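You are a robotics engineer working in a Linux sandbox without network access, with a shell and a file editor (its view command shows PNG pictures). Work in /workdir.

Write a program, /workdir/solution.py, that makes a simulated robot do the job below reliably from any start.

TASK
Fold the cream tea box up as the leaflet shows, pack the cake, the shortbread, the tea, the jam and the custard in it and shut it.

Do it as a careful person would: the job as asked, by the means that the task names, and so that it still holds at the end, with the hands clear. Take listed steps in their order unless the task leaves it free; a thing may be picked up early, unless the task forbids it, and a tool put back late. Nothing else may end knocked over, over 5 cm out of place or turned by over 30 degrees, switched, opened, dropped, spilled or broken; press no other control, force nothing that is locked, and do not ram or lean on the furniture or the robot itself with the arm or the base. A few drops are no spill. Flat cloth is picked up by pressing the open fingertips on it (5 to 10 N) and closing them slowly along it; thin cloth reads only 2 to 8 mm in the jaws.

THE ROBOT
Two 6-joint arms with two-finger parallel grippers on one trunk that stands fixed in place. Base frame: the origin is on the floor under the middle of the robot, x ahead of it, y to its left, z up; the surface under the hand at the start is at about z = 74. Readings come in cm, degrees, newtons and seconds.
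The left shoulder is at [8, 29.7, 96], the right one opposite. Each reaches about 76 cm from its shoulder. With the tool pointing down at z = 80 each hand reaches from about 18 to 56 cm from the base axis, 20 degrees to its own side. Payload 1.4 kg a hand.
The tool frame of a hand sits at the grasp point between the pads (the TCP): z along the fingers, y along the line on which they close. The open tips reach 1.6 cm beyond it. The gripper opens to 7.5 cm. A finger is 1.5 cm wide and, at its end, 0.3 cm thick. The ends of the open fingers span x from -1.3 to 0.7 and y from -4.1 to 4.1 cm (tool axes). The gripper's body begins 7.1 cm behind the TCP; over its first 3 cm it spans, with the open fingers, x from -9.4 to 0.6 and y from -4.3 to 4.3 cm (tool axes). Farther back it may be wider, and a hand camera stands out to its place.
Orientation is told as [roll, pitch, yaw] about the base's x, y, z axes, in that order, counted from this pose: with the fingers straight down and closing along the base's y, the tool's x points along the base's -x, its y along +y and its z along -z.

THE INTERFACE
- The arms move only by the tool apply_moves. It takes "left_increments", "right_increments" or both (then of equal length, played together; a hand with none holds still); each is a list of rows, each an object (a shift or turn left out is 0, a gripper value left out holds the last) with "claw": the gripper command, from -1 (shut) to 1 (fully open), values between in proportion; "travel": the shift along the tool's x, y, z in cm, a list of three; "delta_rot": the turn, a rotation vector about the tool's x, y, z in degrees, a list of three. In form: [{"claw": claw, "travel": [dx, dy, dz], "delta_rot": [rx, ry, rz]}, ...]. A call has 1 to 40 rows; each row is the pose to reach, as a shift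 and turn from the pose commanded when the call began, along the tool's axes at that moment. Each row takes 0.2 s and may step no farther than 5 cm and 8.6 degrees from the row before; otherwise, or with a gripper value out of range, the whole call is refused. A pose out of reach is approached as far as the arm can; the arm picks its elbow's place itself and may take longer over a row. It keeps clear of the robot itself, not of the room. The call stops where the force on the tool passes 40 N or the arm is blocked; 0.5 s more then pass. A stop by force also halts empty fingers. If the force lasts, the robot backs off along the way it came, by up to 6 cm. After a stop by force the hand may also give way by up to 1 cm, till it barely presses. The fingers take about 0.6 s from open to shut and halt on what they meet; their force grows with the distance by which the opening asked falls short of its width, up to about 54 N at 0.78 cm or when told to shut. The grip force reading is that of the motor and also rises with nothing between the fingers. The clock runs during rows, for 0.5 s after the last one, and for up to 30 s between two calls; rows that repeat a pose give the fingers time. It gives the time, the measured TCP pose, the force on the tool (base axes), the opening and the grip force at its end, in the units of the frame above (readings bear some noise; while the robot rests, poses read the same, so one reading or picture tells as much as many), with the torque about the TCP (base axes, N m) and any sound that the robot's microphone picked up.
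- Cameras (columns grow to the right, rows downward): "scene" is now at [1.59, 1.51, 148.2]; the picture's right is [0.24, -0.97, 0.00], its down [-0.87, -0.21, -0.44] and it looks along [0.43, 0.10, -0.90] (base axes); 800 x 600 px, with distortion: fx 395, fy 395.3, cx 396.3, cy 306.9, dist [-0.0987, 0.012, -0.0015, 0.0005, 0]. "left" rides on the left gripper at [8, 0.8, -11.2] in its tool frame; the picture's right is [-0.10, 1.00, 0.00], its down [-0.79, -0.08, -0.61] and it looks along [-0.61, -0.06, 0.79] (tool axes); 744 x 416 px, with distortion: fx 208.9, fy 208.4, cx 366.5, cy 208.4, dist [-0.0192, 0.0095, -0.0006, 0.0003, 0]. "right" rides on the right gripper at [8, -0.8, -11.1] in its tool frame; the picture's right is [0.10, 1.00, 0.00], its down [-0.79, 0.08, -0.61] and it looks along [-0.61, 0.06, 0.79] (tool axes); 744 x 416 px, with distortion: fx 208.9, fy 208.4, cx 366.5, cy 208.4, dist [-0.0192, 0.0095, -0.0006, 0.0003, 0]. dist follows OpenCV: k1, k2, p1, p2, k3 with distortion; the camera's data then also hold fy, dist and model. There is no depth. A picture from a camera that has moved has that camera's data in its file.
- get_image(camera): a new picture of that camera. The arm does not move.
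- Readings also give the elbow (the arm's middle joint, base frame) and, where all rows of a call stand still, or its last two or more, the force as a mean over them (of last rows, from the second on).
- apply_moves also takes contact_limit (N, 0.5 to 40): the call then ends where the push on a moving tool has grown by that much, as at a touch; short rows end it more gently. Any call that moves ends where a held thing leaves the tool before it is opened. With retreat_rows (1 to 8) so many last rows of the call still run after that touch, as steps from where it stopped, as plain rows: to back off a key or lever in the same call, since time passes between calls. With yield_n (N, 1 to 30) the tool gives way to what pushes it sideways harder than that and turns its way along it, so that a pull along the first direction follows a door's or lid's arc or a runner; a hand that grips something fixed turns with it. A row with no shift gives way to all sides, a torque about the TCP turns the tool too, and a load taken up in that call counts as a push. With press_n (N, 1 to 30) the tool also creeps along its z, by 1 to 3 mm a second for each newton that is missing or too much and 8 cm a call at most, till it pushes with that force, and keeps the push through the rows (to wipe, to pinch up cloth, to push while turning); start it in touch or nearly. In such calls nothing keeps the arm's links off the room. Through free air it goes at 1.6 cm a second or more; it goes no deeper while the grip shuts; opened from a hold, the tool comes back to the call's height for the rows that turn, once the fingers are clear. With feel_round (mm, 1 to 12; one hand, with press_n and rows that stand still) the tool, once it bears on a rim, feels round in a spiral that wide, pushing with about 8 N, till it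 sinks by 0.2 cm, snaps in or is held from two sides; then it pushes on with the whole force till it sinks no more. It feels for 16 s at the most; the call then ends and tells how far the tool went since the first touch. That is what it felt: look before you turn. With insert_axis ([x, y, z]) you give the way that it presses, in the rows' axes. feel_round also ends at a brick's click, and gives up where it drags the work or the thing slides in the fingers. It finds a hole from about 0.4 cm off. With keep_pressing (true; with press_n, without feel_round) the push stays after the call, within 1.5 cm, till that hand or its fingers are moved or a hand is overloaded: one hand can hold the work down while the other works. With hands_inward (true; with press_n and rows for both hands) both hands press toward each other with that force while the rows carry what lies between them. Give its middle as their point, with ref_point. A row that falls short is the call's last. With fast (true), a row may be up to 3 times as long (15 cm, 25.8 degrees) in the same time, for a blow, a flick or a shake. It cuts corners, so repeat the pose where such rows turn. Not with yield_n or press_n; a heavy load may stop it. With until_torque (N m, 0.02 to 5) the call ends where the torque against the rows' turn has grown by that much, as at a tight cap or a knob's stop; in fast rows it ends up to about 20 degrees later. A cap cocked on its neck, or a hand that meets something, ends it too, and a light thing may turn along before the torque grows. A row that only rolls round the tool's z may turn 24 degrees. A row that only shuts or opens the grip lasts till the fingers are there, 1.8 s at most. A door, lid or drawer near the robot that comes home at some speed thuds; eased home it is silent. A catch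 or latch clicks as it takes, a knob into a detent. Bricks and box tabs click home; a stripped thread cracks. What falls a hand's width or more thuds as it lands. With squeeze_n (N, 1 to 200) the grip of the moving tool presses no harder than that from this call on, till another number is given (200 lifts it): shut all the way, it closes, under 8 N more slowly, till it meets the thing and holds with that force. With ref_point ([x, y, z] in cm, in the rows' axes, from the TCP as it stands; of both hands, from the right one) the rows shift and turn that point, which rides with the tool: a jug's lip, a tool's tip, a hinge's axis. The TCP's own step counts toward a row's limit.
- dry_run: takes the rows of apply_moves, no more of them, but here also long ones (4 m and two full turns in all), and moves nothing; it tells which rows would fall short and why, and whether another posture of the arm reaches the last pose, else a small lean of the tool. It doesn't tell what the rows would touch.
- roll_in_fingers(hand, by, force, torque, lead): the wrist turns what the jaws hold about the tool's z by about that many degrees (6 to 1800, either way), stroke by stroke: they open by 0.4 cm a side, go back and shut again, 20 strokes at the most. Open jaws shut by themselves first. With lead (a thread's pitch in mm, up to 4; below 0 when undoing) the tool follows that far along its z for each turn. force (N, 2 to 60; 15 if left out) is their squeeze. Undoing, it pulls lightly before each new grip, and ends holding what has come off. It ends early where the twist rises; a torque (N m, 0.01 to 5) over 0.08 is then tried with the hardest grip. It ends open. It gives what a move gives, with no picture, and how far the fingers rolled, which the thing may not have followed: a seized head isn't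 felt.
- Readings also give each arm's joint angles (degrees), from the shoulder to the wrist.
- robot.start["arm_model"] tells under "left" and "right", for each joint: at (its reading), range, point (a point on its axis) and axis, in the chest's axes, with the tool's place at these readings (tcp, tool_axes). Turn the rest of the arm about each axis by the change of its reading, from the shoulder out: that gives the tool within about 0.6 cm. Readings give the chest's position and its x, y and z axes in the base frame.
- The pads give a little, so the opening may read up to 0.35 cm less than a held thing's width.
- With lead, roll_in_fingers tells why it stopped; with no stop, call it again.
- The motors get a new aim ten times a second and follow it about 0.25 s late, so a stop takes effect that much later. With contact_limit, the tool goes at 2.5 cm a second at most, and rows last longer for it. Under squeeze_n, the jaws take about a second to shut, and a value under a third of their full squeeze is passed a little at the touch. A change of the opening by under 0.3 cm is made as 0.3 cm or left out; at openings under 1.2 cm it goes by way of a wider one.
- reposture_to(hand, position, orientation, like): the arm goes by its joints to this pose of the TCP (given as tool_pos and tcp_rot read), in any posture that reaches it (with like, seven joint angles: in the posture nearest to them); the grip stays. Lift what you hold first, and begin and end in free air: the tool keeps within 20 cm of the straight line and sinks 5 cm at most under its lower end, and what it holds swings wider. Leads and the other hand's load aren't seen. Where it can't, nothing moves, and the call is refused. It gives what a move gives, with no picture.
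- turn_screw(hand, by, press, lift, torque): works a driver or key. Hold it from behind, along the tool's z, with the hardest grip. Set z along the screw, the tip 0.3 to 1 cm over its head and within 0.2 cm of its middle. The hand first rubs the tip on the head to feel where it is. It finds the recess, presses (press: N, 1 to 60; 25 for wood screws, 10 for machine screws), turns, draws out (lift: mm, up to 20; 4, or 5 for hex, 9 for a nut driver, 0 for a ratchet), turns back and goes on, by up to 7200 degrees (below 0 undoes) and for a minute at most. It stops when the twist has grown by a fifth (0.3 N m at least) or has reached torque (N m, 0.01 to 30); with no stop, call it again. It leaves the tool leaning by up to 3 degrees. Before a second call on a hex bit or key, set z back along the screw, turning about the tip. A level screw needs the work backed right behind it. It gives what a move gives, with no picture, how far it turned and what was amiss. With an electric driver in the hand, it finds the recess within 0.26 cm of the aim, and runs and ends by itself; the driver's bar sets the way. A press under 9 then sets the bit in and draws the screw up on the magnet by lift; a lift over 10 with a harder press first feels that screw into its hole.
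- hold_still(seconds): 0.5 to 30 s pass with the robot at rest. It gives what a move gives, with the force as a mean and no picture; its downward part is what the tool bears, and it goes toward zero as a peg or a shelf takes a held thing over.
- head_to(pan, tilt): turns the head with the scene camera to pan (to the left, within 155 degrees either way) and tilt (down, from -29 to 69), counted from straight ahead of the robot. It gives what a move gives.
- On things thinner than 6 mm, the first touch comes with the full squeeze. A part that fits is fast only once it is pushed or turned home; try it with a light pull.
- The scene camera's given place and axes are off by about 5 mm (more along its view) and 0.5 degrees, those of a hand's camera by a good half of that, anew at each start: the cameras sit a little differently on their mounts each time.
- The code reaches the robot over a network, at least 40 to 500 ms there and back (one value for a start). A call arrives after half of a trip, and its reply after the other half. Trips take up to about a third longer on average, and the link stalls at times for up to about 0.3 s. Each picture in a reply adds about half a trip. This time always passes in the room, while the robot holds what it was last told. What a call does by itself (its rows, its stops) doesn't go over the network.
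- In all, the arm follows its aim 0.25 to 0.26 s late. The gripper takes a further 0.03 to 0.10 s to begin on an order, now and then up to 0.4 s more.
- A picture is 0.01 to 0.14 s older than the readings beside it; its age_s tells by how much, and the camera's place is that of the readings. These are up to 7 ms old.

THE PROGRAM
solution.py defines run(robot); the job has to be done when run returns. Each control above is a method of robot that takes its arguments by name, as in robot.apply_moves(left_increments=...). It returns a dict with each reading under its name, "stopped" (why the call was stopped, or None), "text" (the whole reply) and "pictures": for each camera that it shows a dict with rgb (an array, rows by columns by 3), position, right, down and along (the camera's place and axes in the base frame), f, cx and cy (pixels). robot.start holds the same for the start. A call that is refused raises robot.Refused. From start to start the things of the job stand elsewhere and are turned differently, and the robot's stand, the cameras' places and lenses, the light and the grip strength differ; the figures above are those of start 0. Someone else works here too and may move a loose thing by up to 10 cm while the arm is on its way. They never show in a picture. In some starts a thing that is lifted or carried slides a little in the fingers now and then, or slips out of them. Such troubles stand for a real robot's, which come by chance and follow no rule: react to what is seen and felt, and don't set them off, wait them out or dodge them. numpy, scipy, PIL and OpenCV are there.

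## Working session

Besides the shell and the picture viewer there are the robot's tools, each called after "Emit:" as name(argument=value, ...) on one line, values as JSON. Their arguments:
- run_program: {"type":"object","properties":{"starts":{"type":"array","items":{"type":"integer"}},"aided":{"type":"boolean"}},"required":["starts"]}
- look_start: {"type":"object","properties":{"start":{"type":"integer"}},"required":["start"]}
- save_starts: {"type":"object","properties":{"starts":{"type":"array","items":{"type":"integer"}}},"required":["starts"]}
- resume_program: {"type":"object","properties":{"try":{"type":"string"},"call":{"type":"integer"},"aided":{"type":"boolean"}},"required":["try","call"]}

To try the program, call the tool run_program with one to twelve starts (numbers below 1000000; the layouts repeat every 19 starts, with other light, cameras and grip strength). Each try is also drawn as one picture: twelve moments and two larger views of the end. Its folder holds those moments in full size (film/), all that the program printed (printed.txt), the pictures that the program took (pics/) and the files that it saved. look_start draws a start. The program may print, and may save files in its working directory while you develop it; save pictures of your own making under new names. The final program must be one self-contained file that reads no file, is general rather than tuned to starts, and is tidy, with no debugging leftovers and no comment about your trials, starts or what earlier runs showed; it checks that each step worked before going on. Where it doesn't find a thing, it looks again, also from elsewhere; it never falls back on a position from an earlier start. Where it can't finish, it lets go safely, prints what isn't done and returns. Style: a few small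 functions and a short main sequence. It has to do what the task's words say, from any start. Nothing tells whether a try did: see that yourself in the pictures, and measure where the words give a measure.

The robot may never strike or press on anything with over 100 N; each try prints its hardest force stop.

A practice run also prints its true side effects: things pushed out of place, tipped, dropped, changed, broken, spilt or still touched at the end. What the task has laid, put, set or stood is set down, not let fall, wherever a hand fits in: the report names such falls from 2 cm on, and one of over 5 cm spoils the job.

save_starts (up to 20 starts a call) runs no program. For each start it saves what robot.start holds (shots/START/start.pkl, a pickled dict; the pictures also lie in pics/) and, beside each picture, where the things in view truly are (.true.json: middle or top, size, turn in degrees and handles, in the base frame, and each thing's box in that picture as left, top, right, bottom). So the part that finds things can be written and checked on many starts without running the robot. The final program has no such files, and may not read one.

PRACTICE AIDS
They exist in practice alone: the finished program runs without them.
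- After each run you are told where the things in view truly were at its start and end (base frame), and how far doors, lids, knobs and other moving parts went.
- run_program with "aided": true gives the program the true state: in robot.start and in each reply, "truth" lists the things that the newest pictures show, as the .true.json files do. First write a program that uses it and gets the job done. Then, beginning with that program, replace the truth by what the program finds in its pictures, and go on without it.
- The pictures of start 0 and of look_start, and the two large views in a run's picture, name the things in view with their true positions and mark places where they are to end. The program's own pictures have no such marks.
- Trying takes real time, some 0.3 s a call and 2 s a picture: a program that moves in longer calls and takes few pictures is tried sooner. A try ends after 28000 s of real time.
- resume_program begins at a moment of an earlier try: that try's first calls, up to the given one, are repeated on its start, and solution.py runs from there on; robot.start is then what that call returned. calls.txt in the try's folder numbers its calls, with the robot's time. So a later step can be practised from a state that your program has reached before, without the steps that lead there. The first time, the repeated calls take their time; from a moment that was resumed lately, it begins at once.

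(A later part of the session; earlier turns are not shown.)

Emit:
run_program(starts=[210,211,212,213,214,215,216,217,218,219], aided=true)

```text
start 210: the program ran to its end; ended at 1538 s after 856 calls; force stops 0; side effects: none; picture: runs/096_start210/film.png
truly, at the start (base frame, cm): cream tea box middle [33.1, -22.9, 74.1], turned 177.0 degrees; cake middle [52.2, -2.5, 75.2], turned -24.0 degrees; cream tea box inside top [33.1, -23.1, 74.3], turned 177.0 degrees; shortbread middle [36.6, 24.0, 75.0], turned -44.0 degrees; tea middle [21.9, 7.5, 74.9], turned -141.0 degrees; jam middle [31.8, 7.8, 75.0], turned -10.0 degrees; custard middle [41.8, 1.2, 75.2], turned -22.0 degrees; cream tea box front wall middle [33.6, -12.1, 74.1], turned to -0.0 degrees (shut 90.0, open 0.0); cream tea box wall top middle [33.8, -9.1, 74.1], turned to -0.0 degrees (shut 90.0, open 0.0); cream tea box right front ear middle [21.3, -11.6, 74.1], turned to -0.0 degrees (shut 90.0, open 0.0); cream tea box inner wall middle [33.9, -6.2, 74.1], turned to -0.0 degrees (shut 90.0, open 0.0); cream tea box right side middle [20.8, -22.3, 74.1], turned to 0.0 degrees (shut 90.0, open 0.0); cream tea box left front ear middle [45.9, -12.8, 74.1], turned to -0.0 degrees (shut 90.0, open 0.0); cream tea box left side middle [45.4, -23.5, 74.1], turned to 0.0 degrees (shut 90.0, open 0.0); cream tea box back wall middle [32.5, -33.7, 74.1], turned to -0.0 degrees (shut 90.0, open 0.0); cream tea box right back ear middle [20.3, -33.1, 74.1], turned to 0.0 degrees (shut 90.0, open 0.0)
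truly, at the end (base frame, cm): cream tea box inside top [35.4, 1.8, 74.3], turned 179.0 degrees; cream tea box wall top middle [35.6, 9.9, 79.5], turned to 90.0 degrees (shut 90.0, open 0.0); cream tea box front wall middle [35.6, 10.2, 76.8], turned to 89.5 degrees (shut 90.0, open 0.0); leaflet middle [63.3, -38.6, 87.3], turned -88.0 degrees; cream tea box inner wall middle [35.6, 9.5, 76.8], turned to 89.2 degrees (shut 90.0, open 0.0)
truly, parts that move: cream tea box front wall turns from 90 (shut) to 0 (open) degrees: -0 at the start, -0.1 to 90.6 on the way, 89.5 at the end; cream tea box wall top turns from 90 (shut) to 0 (open) degrees: -0 at the start, -0 to 97.8 on the way, 90 at the end; cream tea box right front ear turns from 90 (shut) to 0 (open) degrees: -0 at the start, -27.8 to 153.6 on the way, 89.6 at the end; cream tea box inner wall turns from 90 (shut) to 0 (open) degrees: -0 at the start, -0 to 110.3 on the way, 89.2 at the end; cream tea box right side turns from 90 (shut) to 0 (open) degrees: 0 at the start, 0 to 147.8 on the way, 89.8 at the end; cream tea box left front ear turns from 90 (shut) to 0 (open) degrees: -0 at the start, -30 to 161.3 on the way, 89.6 at the end; cream tea box left side turns from 90 (shut) to 0 (open) degrees: 0 at the start, 0 to 148.7 on the way, 90.1 at the end; cream tea box back wall turns from 90 (shut) to 0 (open) degrees: -0 at the start, -1.9 to 90.7 on the way, 87.8 at the end
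The box is folded, packed and shut.

start 211: the program ran to its end; ended at 1533 s after 883 calls; force stops 0; side effects: none; picture: runs/096_start211/film.png
truly, at the start (base frame, cm): cream tea box middle [42.8, -23.3, 74.1], turned 172.0 degrees; cake middle [35.3, 20.6, 75.2], turned 132.0 degrees; cream tea box inside top [42.8, -23.5, 74.3], turned 172.0 degrees; shortbread middle [26.8, 9.7, 75.0], turned 113.0 degrees; tea middle [55.1, 5.8, 74.9], turned 168.0 degrees; jam middle [44.3, 3.0, 75.0], turned -103.0 degrees; custard middle [27.2, -0.9, 75.2], turned -121.0 degrees; cream tea box right side middle [30.6, -21.7, 74.1], turned to 0.0 degrees (shut 90.0, open 0.0); cream tea box right back ear middle [29.2, -32.3, 74.1], turned to 0.0 degrees (shut 90.0, open 0.0); cream tea box right front ear middle [32.1, -11.0, 74.1], turned to -0.0 degrees (shut 90.0, open 0.0); cream tea box back wall middle [41.4, -34.0, 74.1], turned to -0.0 degrees (shut 90.0, open 0.0); cream tea box front wall middle [44.3, -12.5, 74.1], turned to -0.0 degrees (shut 90.0, open 0.0); cream tea box wall top middle [44.6, -9.6, 74.1], turned to -0.0 degrees (shut 90.0, open 0.0); cream tea box inner wall middle [45.0, -6.7, 74.1], turned to -0.0 degrees (shut 90.0, open 0.0); cream tea box right lid wing middle [28.9, -43.1, 74.1], turned to 0.0 degrees (shut 90.0, open 0.0); cream tea box left side middle [55.0, -24.9, 74.1], turned to 0.0 degrees (shut 90.0, open 0.0)
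truly, at the end (base frame, cm): cream tea box inside top [35.8, 1.3, 74.3], turned 176.0 degrees; cream tea box wall top middle [36.3, 9.4, 79.5], turned to 89.9 degrees (shut 90.0, open 0.0); cream tea box front wall middle [36.3, 9.7, 76.8], turned to 89.5 degrees (shut 90.0, open 0.0); cream tea box inner wall middle [36.3, 9.0, 76.8], turned to 89.3 degrees (shut 90.0, open 0.0); cream tea box lid flap middle [36.2, 8.5, 76.6], turned to 85.2 degrees (shut 90.0, open 0.0)
truly, parts that move: cream tea box right side turns from 90 (shut) to 0 (open) degrees: 0 at the start, 0 to 148.5 on the way, 89.7 at the end; cream tea box right back ear turns from 90 (shut) to 0 (open) degrees: 0 at the start, -29.5 to 164.1 on the way, 89.5 at the end; cream tea box right front ear turns from 90 (shut) to 0 (open) degrees: -0 at the start, -29.1 to 150.4 on the way, 89.6 at the end; cream tea box back wall turns from 90 (shut) to 0 (open) degrees: -0 at the start, -1.8 to 90.7 on the way, 87.9 at the end; cream tea box front wall turns from 90 (shut) to 0 (open) degrees: -0 at the start, -0.1 to 90.5 on the way, 89.5 at the end; cream tea box wall top turns from 90 (shut) to 0 (open) degrees: -0 at the start, -0 to 98.1 on the way, 89.9 at the end; cream tea box inner wall turns from 90 (shut) to 0 (open) degrees: -0 at the start, -0 to 108.6 on the way, 89.3 at the end; cream tea box right lid wing turns from 90 (shut) to 0 (open) degrees: 0 at the start, 0 to 157.4 on the way, 93.8 at the end
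Stopped while trying to fold the left side: stopped in row 10 (right hand): the arm was blocked (hand on something outside); the commanded pose is now the measured one
The box is folded, packed and shut.

start 212: the program ran to its end; ended at 1659 s after 902 calls; force stops 0; side effects: none; picture: runs/096_start212/film.png
truly, at the start (base frame, cm): cream tea box middle [38.4, -22.6, 74.1], turned -161.0 degrees; cake middle [43.0, 5.7, 75.2], turned -70.0 degrees; cream tea box inside top [38.4, -22.8, 74.3], turned -161.0 degrees; shortbread middle [47.1, 22.6, 75.0], turned 122.0 degrees; tea middle [32.4, 3.3, 74.9], turned 110.0 degrees; jam middle [26.5, 11.3, 75.0], turned -34.0 degrees; custard middle [58.4, -11.4, 75.2], turned -180.0 degrees; cream tea box front wall middle [34.8, -12.4, 74.1], turned to -0.0 degrees (shut 90.0, open 0.0); cream tea box wall top middle [33.8, -9.6, 74.1], turned to -0.0 degrees (shut 90.0, open 0.0); cream tea box inner wall middle [32.8, -6.8, 74.1], turned to -0.0 degrees (shut 90.0, open 0.0); cream tea box right front ear middle [23.2, -16.6, 74.1], turned to -0.0 degrees (shut 90.0, open 0.0); cream tea box left front ear middle [46.4, -8.4, 74.1], turned to -0.0 degrees (shut 90.0, open 0.0); cream tea box right side middle [26.8, -26.7, 74.1], turned to 0.0 degrees (shut 90.0, open 0.0); cream tea box left side middle [50.0, -18.5, 74.1], turned to 0.0 degrees (shut 90.0, open 0.0); cream tea box back wall middle [42.0, -32.8, 74.1], turned to -0.0 degrees (shut 90.0, open 0.0); cream tea box right back ear middle [30.4, -36.9, 74.1], turned to 0.0 degrees (shut 90.0, open 0.0)
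truly, at the end (base frame, cm): cream tea box inside top [36.7, -0.1, 74.3], turned 178.0 degrees; cream tea box wall top middle [37.0, 7.9, 79.5], turned to 90.1 degrees (shut 90.0, open 0.0); cream tea box front wall middle [37.0, 8.2, 76.8], turned to 89.5 degrees (shut 90.0, open 0.0)
truly, parts that move: cream tea box front wall turns from 90 (shut) to 0 (open) degrees: -0 at the start, -0.1 to 90.5 on the way, 89.5 at the end; cream tea box wall top turns from 90 (shut) to 0 (open) degrees: -0 at the start, -0 to 98.2 on the way, 90.1 at the end; cream tea box inner wall turns from 90 (shut) to 0 (open) degrees: -0 at the start, -0.5 to 108.8 on the way, 89.2 at the end; cream tea box right front ear turns from 90 (shut) to 0 (open) degrees: -0 at the start, -35.1 to 152.6 on the way, 89.6 at the end; cream tea box left front ear turns from 90 (shut) to 0 (open) degrees: -0 at the start, -72.7 to 160.1 on the way, 89.6 at the end; cream tea box right side turns from 90 (shut) to 0 (open) degrees: 0 at the start, 0 to 149.9 on the way, 89.9 at the end; cream tea box left side turns from 90 (shut) to 0 (open) degrees: 0 at the start, 0 to 160.7 on the way, 91.4 at the end; cream tea box back wall turns from 90 (shut) to 0 (open) degrees: -0 at the start, -1.9 to 90.7 on the way, 87.8 at the end
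The box is folded, packed and shut.

start 213: the program ran to its end; ended at 1690 s after 969 calls; force stops 2, the hardest at 40 N; side effects: none; picture: runs/096_start213/film.png
truly, at the start (base frame, cm): cream tea box middle [32.5, -9.1, 74.1], turned 147.0 degrees; cake middle [25.3, 30.5, 75.2], turned -166.0 degrees; cream tea box inside top [32.4, -9.2, 74.3], turned 147.0 degrees; shortbread middle [46.9, 20.2, 75.0], turned 110.0 degrees; tea middle [25.9, 16.0, 74.9], turned 123.0 degrees; jam middle [38.4, 17.5, 75.0], turned 0.0 degrees; custard middle [43.0, 36.0, 75.2], turned 102.0 degrees; cream tea box right side middle [22.2, -2.3, 74.1], turned to 0.0 degrees (shut 90.0, open 0.0); cream tea box right front ear middle [28.1, 6.6, 74.1], turned to -0.0 degrees (shut 90.0, open 0.0); cream tea box front wall middle [38.4, 0.0, 74.1], turned to -0.0 degrees (shut 90.0, open 0.0); cream tea box right back ear middle [16.3, -11.4, 74.1], turned to 0.0 degrees (shut 90.0, open 0.0); cream tea box wall top middle [40.1, 2.5, 74.1], turned to -0.0 degrees (shut 90.0, open 0.0); cream tea box inner wall middle [41.7, 5.0, 74.1], turned to -0.0 degrees (shut 90.0, open 0.0); cream tea box back wall middle [26.6, -18.1, 74.1], turned to -0.0 degrees (shut 90.0, open 0.0); cream tea box left side middle [42.8, -15.8, 74.1], turned to 0.0 degrees (shut 90.0, open 0.0); cream tea box left front ear middle [48.7, -6.8, 74.1], turned to -0.0 degrees (shut 90.0, open 0.0)
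truly, at the end (base frame, cm): cream tea box inside top [35.4, 1.8, 74.3], turned 176.0 degrees; cream tea box wall top middle [35.9, 9.8, 79.5], turned to 88.1 degrees (shut 90.0, open 0.0); cream tea box front wall middle [36.0, 10.2, 76.8], turned to 89.5 degrees (shut 90.0, open 0.0); cream tea box inner wall middle [35.9, 9.5, 76.9], turned to 91.1 degrees (shut 90.0, open 0.0); cream tea box lid flap middle [35.9, 9.0, 76.6], turned to 85.3 degrees (shut 90.0, open 0.0)
truly, parts that move: cream tea box right side turns from 90 (shut) to 0 (open) degrees: 0 at the start, 0 to 148.3 on the way, 89.7 at the end; cream tea box right front ear turns from 90 (shut) to 0 (open) degrees: -0 at the start, -28.1 to 147.8 on the way, 89.6 at the end; cream tea box front wall turns from 90 (shut) to 0 (open) degrees: -0 at the start, -0.1 to 90.5 on the way, 89.5 at the end; cream tea box right back ear turns from 90 (shut) to 0 (open) degrees: 0 at the start, -28.6 to 163.9 on the way, 89.5 at the end; cream tea box wall top turns from 90 (shut) to 0 (open) degrees: -0 at the start, -0 to 98 on the way, 88.1 at the end; cream tea box inner wall turns from 90 (shut) to 0 (open) degrees: -0 at the start, -0 to 105.2 on the way, 91.1 at the end; cream tea box back wall turns from 90 (shut) to 0 (open) degrees: -0 at the start, -1.7 to 90.7 on the way, 87.9 at the end; cream tea box left side turns from 90 (shut) to 0 (open) degrees: 0 at the start, 0 to 150.2 on the way, 90 at the end
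Stopped while trying to fold the right side: stopped in row 2 (right hand): the force on the tool passed its limit at 40 N (the readings are from after the stop); the commanded pose is now the measured one
Stopped while trying to fold the right side: stopped in row 2 (right hand): the force on the tool passed its limit at 40 N (the readings are from after the stop); the commanded pose is now the measured one
The box is folded, packed and shut.

start 214: the program ran to its end; ended at 1610 s after 905 calls; force stops 0; side effects: none; picture: runs/096_start214/film.png
truly, at the start (base frame, cm): cream tea box middle [45.4, -21.0, 74.1], turned 132.0 degrees; cake middle [54.9, 7.4, 75.2], turned -48.0 degrees; cream tea box inside top [45.3, -21.1, 74.3], turned 132.0 degrees; shortbread middle [32.3, 4.3, 75.0], turned 96.0 degrees; tea middle [39.9, 19.5, 74.9], turned 128.0 degrees; jam middle [49.0, 19.8, 75.0], turned -77.0 degrees; custard middle [70.2, 7.3, 75.2], turned 175.0 degrees; cream tea box right side middle [37.2, -11.9, 74.1], turned to 0.0 degrees (shut 90.0, open 0.0); cream tea box right back ear middle [29.2, -19.1, 74.1], turned to 0.0 degrees (shut 90.0, open 0.0); cream tea box right front ear middle [45.1, -4.7, 74.1], turned to -0.0 degrees (shut 90.0, open 0.0); cream tea box back wall middle [37.4, -28.3, 74.1], turned to -0.0 degrees (shut 90.0, open 0.0); cream tea box right lid wing middle [21.9, -27.1, 74.1], turned to 0.0 degrees (shut 90.0, open 0.0); cream tea box front wall middle [53.4, -13.8, 74.1], turned to -0.0 degrees (shut 90.0, open 0.0); cream tea box lid middle [29.7, -35.2, 74.1], turned to -0.0 degrees (shut 90.0, open 0.0); cream tea box wall top middle [55.7, -11.8, 74.1], turned to -0.0 degrees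 (shut 90.0, open 0.0); cream tea box inner wall middle [57.8, -9.8, 74.1], turned to -0.0 degrees (shut 90.0, open 0.0)
truly, at the end (base frame, cm): cream tea box inside top [35.5, 2.6, 74.3], turned 179.0 degrees; cream tea box wall top middle [35.7, 10.6, 79.5], turned to 90.2 degrees (shut 90.0, open 0.0); cream tea box front wall middle [35.7, 10.9, 76.8], turned to 89.5 degrees (shut 90.0, open 0.0); cream tea box inner wall middle [35.7, 10.2, 76.8], turned to 89.0 degrees (shut 90.0, open 0.0); cream tea box lid flap middle [35.7, 9.8, 76.9], turned to 86.4 degrees (shut 90.0, open 0.0)
truly, parts that move: cream tea box right side turns from 90 (shut) to 0 (open) degrees: 0 at the start, 0 to 150.4 on the way, 89.6 at the end; cream tea box right back ear turns from 90 (shut) to 0 (open) degrees: 0 at the start, -37.5 to 166.6 on the way, 91.4 at the end; cream tea box right front ear turns from 90 (shut) to 0 (open) degrees: -0 at the start, -37.1 to 151.6 on the way, 89.6 at the end; cream tea box back wall turns from 90 (shut) to 0 (open) degrees: -0 at the start, -1.8 to 90.7 on the way, 87.9 at the end; cream tea box right lid wing turns from 90 (shut) to 0 (open) degrees: 0 at the start, 0 to 161.8 on the way, 96.4 at the end; cream tea box front wall turns from 90 (shut) to 0 (open) degrees: -0 at the start, -0.1 to 90.5 on the way, 89.5 at the end; cream tea box lid turns from 90 (shut) to 0 (open) degrees: -0 at the start, -0.7 to 93.4 on the way, 93.4 at the end; cream tea box wall top turns from 90 (shut) to 0 (open) degrees: -0 at the start, -0 to 98.3 on the way, 90.2 at the end
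Stopped while trying to set the custard aside: a finger is held up beside the custard
Stopped while trying to fold the right wing: stopped in row 12 (left hand): the arm was blocked (hand on something outside); the commanded pose is now the measured one
The box is folded, packed and shut.

start 215: the program ran to its end; ended at 2086 s after 1052 calls; force stops 0; side effects: none; picture: runs/096_start215/film.png
truly, at the start (base frame, cm): cream tea box middle [41.8, -16.9, 74.1], turned 175.0 degrees; cake middle [59.2, 16.5, 75.2], turned -120.0 degrees; cream tea box inside top [41.7, -17.1, 74.3], turned 175.0 degrees; shortbread middle [54.1, 6.3, 75.0], turned 3.0 degrees; tea middle [46.9, 18.9, 74.9], turned -174.0 degrees; jam middle [38.0, 13.2, 75.0], turned 6.0 degrees; custard middle [50.8, 12.2, 75.2], turned -87.0 degrees; cream tea box right side middle [29.5, -15.8, 74.1], turned to 0.0 degrees (shut 90.0, open 0.0); cream tea box front wall middle [42.8, -6.1, 74.1], turned to -0.0 degrees (shut 90.0, open 0.0); cream tea box right front ear middle [30.5, -5.1, 74.1], turned to -0.0 degrees (shut 90.0, open 0.0); cream tea box back wall middle [40.8, -27.7, 74.1], turned to -0.0 degrees (shut 90.0, open 0.0); cream tea box right back ear middle [28.5, -26.5, 74.1], turned to 0.0 degrees (shut 90.0, open 0.0); cream tea box wall top middle [43.0, -3.2, 74.1], turned to -0.0 degrees (shut 90.0, open 0.0); cream tea box inner wall middle [43.3, -0.2, 74.1], turned to -0.0 degrees (shut 90.0, open 0.0); cream tea box left side middle [54.0, -18.0, 74.1], turned to 0.0 degrees (shut 90.0, open 0.0); cream tea box left front ear middle [55.0, -7.3, 74.1], turned to -0.0 degrees (shut 90.0, open 0.0)
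truly, at the end (base frame, cm): cream tea box inside top [36.1, 0.9, 74.3], turned 179.0 degrees; cream tea box wall top middle [36.3, 8.9, 79.5], turned to 89.8 degrees (shut 90.0, open 0.0); cream tea box front wall middle [36.3, 9.3, 76.8], turned to 89.5 degrees (shut 90.0, open 0.0); cream tea box inner wall middle [36.2, 8.5, 76.8], turned to 89.4 degrees (shut 90.0, open 0.0)
truly, parts that move: cream tea box right side turns from 90 (shut) to 0 (open) degrees: 0 at the start, 0 to 149.2 on the way, 89.7 at the end; cream tea box front wall turns from 90 (shut) to 0 (open) degrees: -0 at the start, -0.1 to 90.5 on the way, 89.5 at the end; cream tea box right front ear turns from 90 (shut) to 0 (open) degrees: -0 at the start, -32.2 to 152.8 on the way, 89.6 at the end; cream tea box back wall turns from 90 (shut) to 0 (open) degrees: -0 at the start, -1.5 to 90.7 on the way, 87.8 at the end; cream tea box right back ear turns from 90 (shut) to 0 (open) degrees: 0 at the start, -32.6 to 164.2 on the way, 90.1 at the end; cream tea box wall top turns from 90 (shut) to 0 (open) degrees: -0 at the start, -0 to 98.3 on the way, 89.8 at the end; cream tea box inner wall turns from 90 (shut) to 0 (open) degrees: -0 at the start, -0 to 107.3 on the way, 89.4 at the end; cream tea box left side turns from 90 (shut) to 0 (open) degrees: 0 at the start, 0 to 154.8 on the way, 91.2 at the end
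Stopped while trying to set the cake aside: the fingers are empty
Stopped while trying to pack the cake: the fingers are empty
The box is folded, packed and shut.

start 216: the program ran to its end; ended at 1502 s after 838 calls; force stops 1, the hardest at 40 N; side effects: none; picture: runs/096_start216/film.png
truly, at the start (base frame, cm): cream tea box middle [48.2, -12.0, 74.1], turned 176.0 degrees; cake middle [52.2, 27.4, 75.2], turned 39.0 degrees; cream tea box inside top [48.2, -12.2, 74.3], turned 176.0 degrees; shortbread middle [61.7, 10.4, 75.0], turned 109.0 degrees; tea middle [34.5, 14.9, 74.9], turned 125.0 degrees; jam middle [43.3, 13.1, 75.0], turned 170.0 degrees; custard middle [32.3, 23.3, 75.2], turned 75.0 degrees; cream tea box right side middle [35.9, -11.1, 74.1], turned to 0.0 degrees (shut 90.0, open 0.0); cream tea box right front ear middle [36.7, -0.4, 74.1], turned to -0.0 degrees (shut 90.0, open 0.0); cream tea box right back ear middle [35.1, -21.8, 74.1], turned to 0.0 degrees (shut 90.0, open 0.0); cream tea box front wall middle [49.0, -1.2, 74.1], turned to -0.0 degrees (shut 90.0, open 0.0); cream tea box wall top middle [49.2, 1.8, 74.1], turned to -0.0 degrees (shut 90.0, open 0.0); cream tea box inner wall middle [49.4, 4.7, 74.1], turned to -0.0 degrees (shut 90.0, open 0.0); cream tea box back wall middle [47.4, -22.8, 74.1], turned to -0.0 degrees (shut 90.0, open 0.0); cream tea box right lid wing middle [35.4, -32.6, 74.1], turned to 0.0 degrees (shut 90.0, open 0.0); cream tea box left side middle [60.5, -12.9, 74.1], turned to 0.0 degrees (shut 90.0, open 0.0)
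truly, at the end (base frame, cm): cream tea box inside top [36.6, 1.2, 74.3], turned 179.0 degrees; cream tea box wall top middle [36.8, 9.2, 79.5], turned to 89.6 degrees (shut 90.0, open 0.0); cream tea box front wall middle [36.8, 9.5, 76.8], turned to 89.5 degrees (shut 90.0, open 0.0); cream tea box inner wall middle [36.8, 8.8, 76.8], turned to 89.6 degrees (shut 90.0, open 0.0)
truly, parts that move: cream tea box right side turns from 90 (shut) to 0 (open) degrees: 0 at the start, 0 to 148.9 on the way, 89.7 at the end; cream tea box right front ear turns from 90 (shut) to 0 (open) degrees: -0 at the start, -30.9 to 154.7 on the way, 89.6 at the end; cream tea box right back ear turns from 90 (shut) to 0 (open) degrees: 0 at the start, -31.3 to 163.2 on the way, 89.7 at the end; cream tea box front wall turns from 90 (shut) to 0 (open) degrees: -0 at the start, -0.1 to 90.5 on the way, 89.5 at the end; cream tea box wall top turns from 90 (shut) to 0 (open) degrees: -0 at the start, -0 to 98.3 on the way, 89.6 at the end; cream tea box inner wall turns from 90 (shut) to 0 (open) degrees: -0 at the start, -0.1 to 109.7 on the way, 89.6 at the end; cream tea box back wall turns from 90 (shut) to 0 (open) degrees: -0 at the start, -1.5 to 90.7 on the way, 87.9 at the end; cream tea box right lid wing turns from 90 (shut) to 0 (open) degrees: 0 at the start, 0 to 161.4 on the way, 95.9 at the end
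Stopped while trying to set the shortbread aside: a finger is held up beside the shortbread
Stopped while trying to fold the left side: stopped in row 7 (right hand): the force on the tool passed its limit at 40 N (the readings are from after the stop); the commanded pose is now the measured one
The box is folded, packed and shut.

start 217: the program ran to its end; ended at 1585 s after 904 calls; force stops 0; side effects: none; picture: runs/096_start217/film.png
truly, at the start (base frame, cm): cream tea box middle [34.8, -15.5, 74.1], turned -175.0 degrees; cake middle [54.5, 5.1, 75.2], turned 113.0 degrees; cream tea box inside top [34.9, -15.7, 74.3], turned -175.0 degrees; shortbread middle [42.8, 29.9, 75.0], turned 24.0 degrees; tea middle [54.8, 31.1, 74.9], turned 157.0 degrees; jam middle [39.7, 21.8, 75.0], turned 95.0 degrees; custard middle [35.4, 13.8, 75.2], turned 66.0 degrees; cream tea box front wall middle [33.8, -4.8, 74.1], turned to -0.0 degrees (shut 90.0, open 0.0); cream tea box wall top middle [33.6, -1.8, 74.1], turned to -0.0 degrees (shut 90.0, open 0.0); cream tea box inner wall middle [33.3, 1.1, 74.1], turned to -0.0 degrees (shut 90.0, open 0.0); cream tea box right front ear middle [21.6, -6.0, 74.1], turned to -0.0 degrees (shut 90.0, open 0.0); cream tea box right side middle [22.6, -16.7, 74.1], turned to -0.0 degrees (shut 90.0, open 0.0); cream tea box left front ear middle [46.1, -3.7, 74.1], turned to -0.0 degrees (shut 90.0, open 0.0); cream tea box left side middle [47.1, -14.4, 74.1], turned to 0.0 degrees (shut 90.0, open 0.0); cream tea box back wall middle [35.8, -26.3, 74.1], turned to -0.0 degrees (shut 90.0, open 0.0); cream tea box right back ear middle [23.6, -27.4, 74.1], turned to 0.0 degrees (shut 90.0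, open 0.0)
truly, at the end (base frame, cm): cream tea box inside top [37.3, 1.7, 74.3], turned 180.0 degrees; cream tea box wall top middle [37.4, 9.7, 79.5], turned to 90.1 degrees (shut 90.0, open 0.0); cream tea box front wall middle [37.4, 10.0, 76.8], turned to 89.5 degrees (shut 90.0, open 0.0); cream tea box inner wall middle [37.4, 9.3, 76.8], turned to 89.1 degrees (shut 90.0, open 0.0)
truly, parts that move: cream tea box front wall turns from 90 (shut) to 0 (open) degrees: -0 at the start, -0.1 to 90.5 on the way, 89.5 at the end; cream tea box wall top turns from 90 (shut) to 0 (open) degrees: -0 at the start, -0 to 98.2 on the way, 90.1 at the end; cream tea box inner wall turns from 90 (shut) to 0 (open) degrees: -0 at the start, -0 to 108.2 on the way, 89.1 at the end; cream tea box right front ear turns from 90 (shut) to 0 (open) degrees: -0 at the start, -31.1 to 153.3 on the way, 89.6 at the end; cream tea box right side turns from 90 (shut) to 0 (open) degrees: -0 at the start, -0 to 148.9 on the way, 89.9 at the end; cream tea box left front ear turns from 90 (shut) to 0 (open) degrees: -0 at the start, -21.9 to 158.2 on the way, 89.6 at the end; cream tea box left side turns from 90 (shut) to 0 (open) degrees: 0 at the start, 0 to 145.6 on the way, 89.7 at the end; cream tea box back wall turns from 90 (shut) to 0 (open) degrees: -0 at the start, -1.8 to 90.6 on the way, 87.8 at the end
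The box is folded, packed and shut.

start 218: the program ran to its end; ended at 1513 s after 817 calls; force stops 0; side effects: none; picture: runs/096_start218/film.png
truly, at the start (base frame, cm): cream tea box middle [39.3, -10.7, 74.1], turned 177.0 degrees; cake middle [24.3, 31.7, 75.2], turned 40.0 degrees; cream tea box inside top [39.3, -10.8, 74.3], turned 177.0 degrees; shortbread middle [30.7, 14.3, 75.0], turned -126.0 degrees; tea middle [47.9, 35.7, 74.9], turned -82.0 degrees; jam middle [53.3, 17.2, 75.0], turned -121.0 degrees; custard middle [43.6, 19.3, 75.2], turned 138.0 degrees; cream tea box right front ear middle [27.6, 0.7, 74.1], turned to -0.0 degrees (shut 90.0, open 0.0); cream tea box right side middle [27.0, -10.0, 74.1], turned to 0.0 degrees (shut 90.0, open 0.0); cream tea box front wall middle [39.9, 0.1, 74.1], turned to -0.0 degrees (shut 90.0, open 0.0); cream tea box wall top middle [40.1, 3.1, 74.1], turned to -0.0 degrees (shut 90.0, open 0.0); cream tea box inner wall middle [40.2, 6.1, 74.1], turned to -0.0 degrees (shut 90.0, open 0.0); cream tea box right back ear middle [26.4, -20.7, 74.1], turned to 0.0 degrees (shut 90.0, open 0.0); cream tea box back wall middle [38.7, -21.5, 74.1], turned to -0.0 degrees (shut 90.0, open 0.0); cream tea box left front ear middle [52.2, -0.6, 74.1], turned to -0.0 degrees (shut 90.0, open 0.0); cream tea box left side middle [51.6, -11.4, 74.1], turned to 0.0 degrees (shut 90.0, open 0.0)
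truly, at the end (base frame, cm): cream tea box inside top [35.6, -0.4, 74.3], turned 177.0 degrees; cream tea box wall top middle [36.0, 7.6, 79.5], turned to 90.4 degrees (shut 90.0, open 0.0); cream tea box front wall middle [36.0, 7.9, 76.8], turned to 89.5 degrees (shut 90.0, open 0.0); cream tea box inner wall middle [36.0, 7.2, 76.8], turned to 88.9 degrees (shut 90.0, open 0.0)
truly, parts that move: cream tea box right front ear turns from 90 (shut) to 0 (open) degrees: -0 at the start, -37.6 to 147.9 on the way, 89.6 at the end; cream tea box right side turns from 90 (shut) to 0 (open) degrees: 0 at the start, 0 to 150.5 on the way, 89.7 at the end; cream tea box front wall turns from 90 (shut) to 0 (open) degrees: -0 at the start, -0.1 to 90.5 on the way, 89.5 at the end; cream tea box wall top turns from 90 (shut) to 0 (open) degrees: -0 at the start, -0 to 98.3 on the way, 90.4 at the end; cream tea box inner wall turns from 90 (shut) to 0 (open) degrees: -0 at the start, -0 to 104.7 on the way, 88.9 at the end; cream tea box right back ear turns from 90 (shut) to 0 (open) degrees: 0 at the start, -38 to 165.6 on the way, 89.5 at the end; cream tea box back wall turns from 90 (shut) to 0 (open) degrees: -0 at the start, -1.6 to 90.7 on the way, 87.8 at the end; cream tea box left front ear turns from 90 (shut) to 0 (open) degrees: -0 at the start, -71.2 to 158.7 on the way, 89.6 at the end
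Stopped while trying to fold the right wing: stopped in row 12 (left hand): the arm was blocked (hand on something outside); the commanded pose is now the measured one
The box is folded, packed and shut.

start 219: the program ran to its end; ended at 1795 s after 912 calls; force stops 0; side effects: none; picture: runs/096_start219/film.png
truly, at the start (base frame, cm): cream tea box middle [44.5, -21.6, 74.1], turned -173.0 degrees; cake middle [53.9, 15.2, 75.2], turned -110.0 degrees; cream tea box inside top [44.5, -21.8, 74.3], turned -173.0 degrees; shortbread middle [62.6, 8.1, 75.0], turned 43.0 degrees; tea middle [48.0, 6.6, 74.9], turned 102.0 degrees; jam middle [37.3, 3.1, 75.0], turned 55.0 degrees; custard middle [38.2, 12.0, 75.2], turned 160.0 degrees; cream tea box right side middle [32.3, -23.0, 74.1], turned to 0.0 degrees (shut 90.0, open 0.0); cream tea box right front ear middle [31.1, -12.4, 74.1], turned to -0.0 degrees (shut 90.0, open 0.0); cream tea box front wall middle [43.3, -10.9, 74.1], turned to -0.0 degrees (shut 90.0, open 0.0); cream tea box wall top middle [42.9, -7.9, 74.1], turned to -0.0 degrees (shut 90.0, open 0.0); cream tea box inner wall middle [42.6, -5.0, 74.1], turned to -0.0 degrees (shut 90.0, open 0.0); cream tea box right back ear middle [33.6, -33.7, 74.1], turned to 0.0 degrees (shut 90.0, open 0.0); cream tea box back wall middle [45.8, -32.4, 74.1], turned to -0.0 degrees (shut 90.0, open 0.0); cream tea box left side middle [56.8, -20.2, 74.1], turned to 0.0 degrees (shut 90.0, open 0.0); cream tea box left front ear middle [55.5, -9.5, 74.1], turned to -0.0 degrees (shut 90.0, open 0.0)
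truly, at the end (base frame, cm): cream tea box inside top [37.1, 0.0, 74.3], turned 177.0 degrees; cream tea box wall top middle [37.4, 8.0, 79.5], turned to 89.0 degrees (shut 90.0, open 0.0); cream tea box front wall middle [37.5, 8.4, 76.8], turned to 89.5 degrees (shut 90.0, open 0.0); cream tea box inner wall middle [37.4, 7.6, 76.9], turned to 90.2 degrees (shut 90.0, open 0.0)
truly, parts that move: cream tea box right side turns from 90 (shut) to 0 (open) degrees: 0 at the start, 0 to 148.6 on the way, 89.7 at the end; cream tea box right front ear turns from 90 (shut) to 0 (open) degrees: -0 at the start, -29.8 to 152.4 on the way, 89.6 at the end; cream tea box front wall turns from 90 (shut) to 0 (open) degrees: -0 at the start, -0.1 to 90.5 on the way, 89.5 at the end; cream tea box wall top turns from 90 (shut) to 0 (open) degrees: -0 at the start, -0 to 98.4 on the way, 89 at the end; cream tea box inner wall turns from 90 (shut) to 0 (open) degrees: -0 at the start, -1.5 to 104.2 on the way, 90.2 at the end; cream tea box right back ear turns from 90 (shut) to 0 (open) degrees: 0 at the start, -30.2 to 163.5 on the way, 91.6 at the end; cream tea box back wall turns from 90 (shut) to 0 (open) degrees: -0 at the start, -1.6 to 90.7 on the way, 87.9 at the end; cream tea box left side turns from 90 (shut) to 0 (open) degrees: 0 at the start, 0 to 147.1 on the way, 89.7 at the end
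Stopped while trying to set the tea aside: the tea is not where it was seen
The box is folded, packed and shut.
```

```bash
cd /workdir && ls && diff -rq src src_old96; wc -l src/*.py; cat ends.py | head -60
```

```text
an1.py
an2.py
an3.py
an4.py
an5.py
an6.py
build.py
cakes.pkl
cakes2.pkl
col.py
dv.py
e1.py
e2.py
ed.py
ends.py
ex
fake.py
final_v1.py
flat.py
geo0.py
keep_final.py
kin.py
lib0.py
lib1.py
lib2.py
lib3.py
m.py
ov.py
p.sh
pics
pr.sh
runs
s.py
sheet.py
shots
solution.py
src
src_old7
src_old77
src_old79
src_old82
src_old83
src_old94
src_old96
src_v1
start0
t1.py
t10.py
t11.py
t12.py
t13.py
t14.py
t15.py
t16.py
t17.py
t18.py
t19.py
t19b.py
t2.py
t20.py
t21.py
t22.py
t23.py
t24.py
t25.py
t26.py
t27.py
t28.py
t29.py
t3.py
t30.py
t31.py
t32.py
t33.py
t34.py
t35.py
t36.py
t37.py
t38.py
t39.py
t4.py
t40.py
t41.py
t42.py
t43.py
t44.py
t45.py
t46.py
t47.py
t48.py
t49.py
t5.py
t50.py
t6.py
t7.py
t8.py
t9.py
tips0.py
track.log
truth
v
   219 src/a_geo.py
   511 src/b_see.py
   249 src/c_move.py
   472 src/d_prep.py
    28 src/dbg.py
   139 src/dev.py
   368 src/e_fold.py
   101 src/f_pack.py
    16 src/g_main.py
  2103 total
"""contact sheet per run: last head picture before shutting, last head picture, last hand picture"""
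import sys,glob,cv2,numpy as np,os
cells=[]
for d in sorted(sum([glob.glob(f'runs/{int(r):03d}_start*') for r in sys.argv[1:]],[]),key=lambda d:(d[5:8],int(d.split('start')[1]))):
    if 'packed and shut' not in open(d+'/printed.txt').read(): continue
    P=sorted(glob.glob(d+'/pics/*.png'),key=lambda f:int(os.path.basename(f).split('_')[0]))
    num=lambda f:int(os.path.basename(f).split('_')[0])
    left=[f for f in P if 'left' in f]; scene=[f for f in P if 'scene' in f]
    gap=max(range(len(P)-12,len(P)-1),key=lambda i:num(P[i+1])-num(P[i]) if num(P[i+1])-num(P[i])>28 and i>len(P)-9 else 0)
    before=[f for f in scene if num(f)<=num(P[gap])][-2]
    a=cv2.resize(cv2.imread(before)[225:395,335:565],(270,200),interpolation=cv2.INTER_CUBIC)
    b=cv2.resize(cv2.imread(left[-1])[:, 130:692],(270,200),interpolation=cv2.INTER_AREA)
    c=np.hstack([a,b]); cv2.putText(c,d.split('start')[1],(4,18),0,.6,(0,255,255),2); cells.append(c)
while len(cells)%3: cells.append(0*cells[0])
cv2.imwrite('v/ends.png',np.vstack([np.hstack(cells[i:i+3]) for i in range(0,len(cells),3)]))
```

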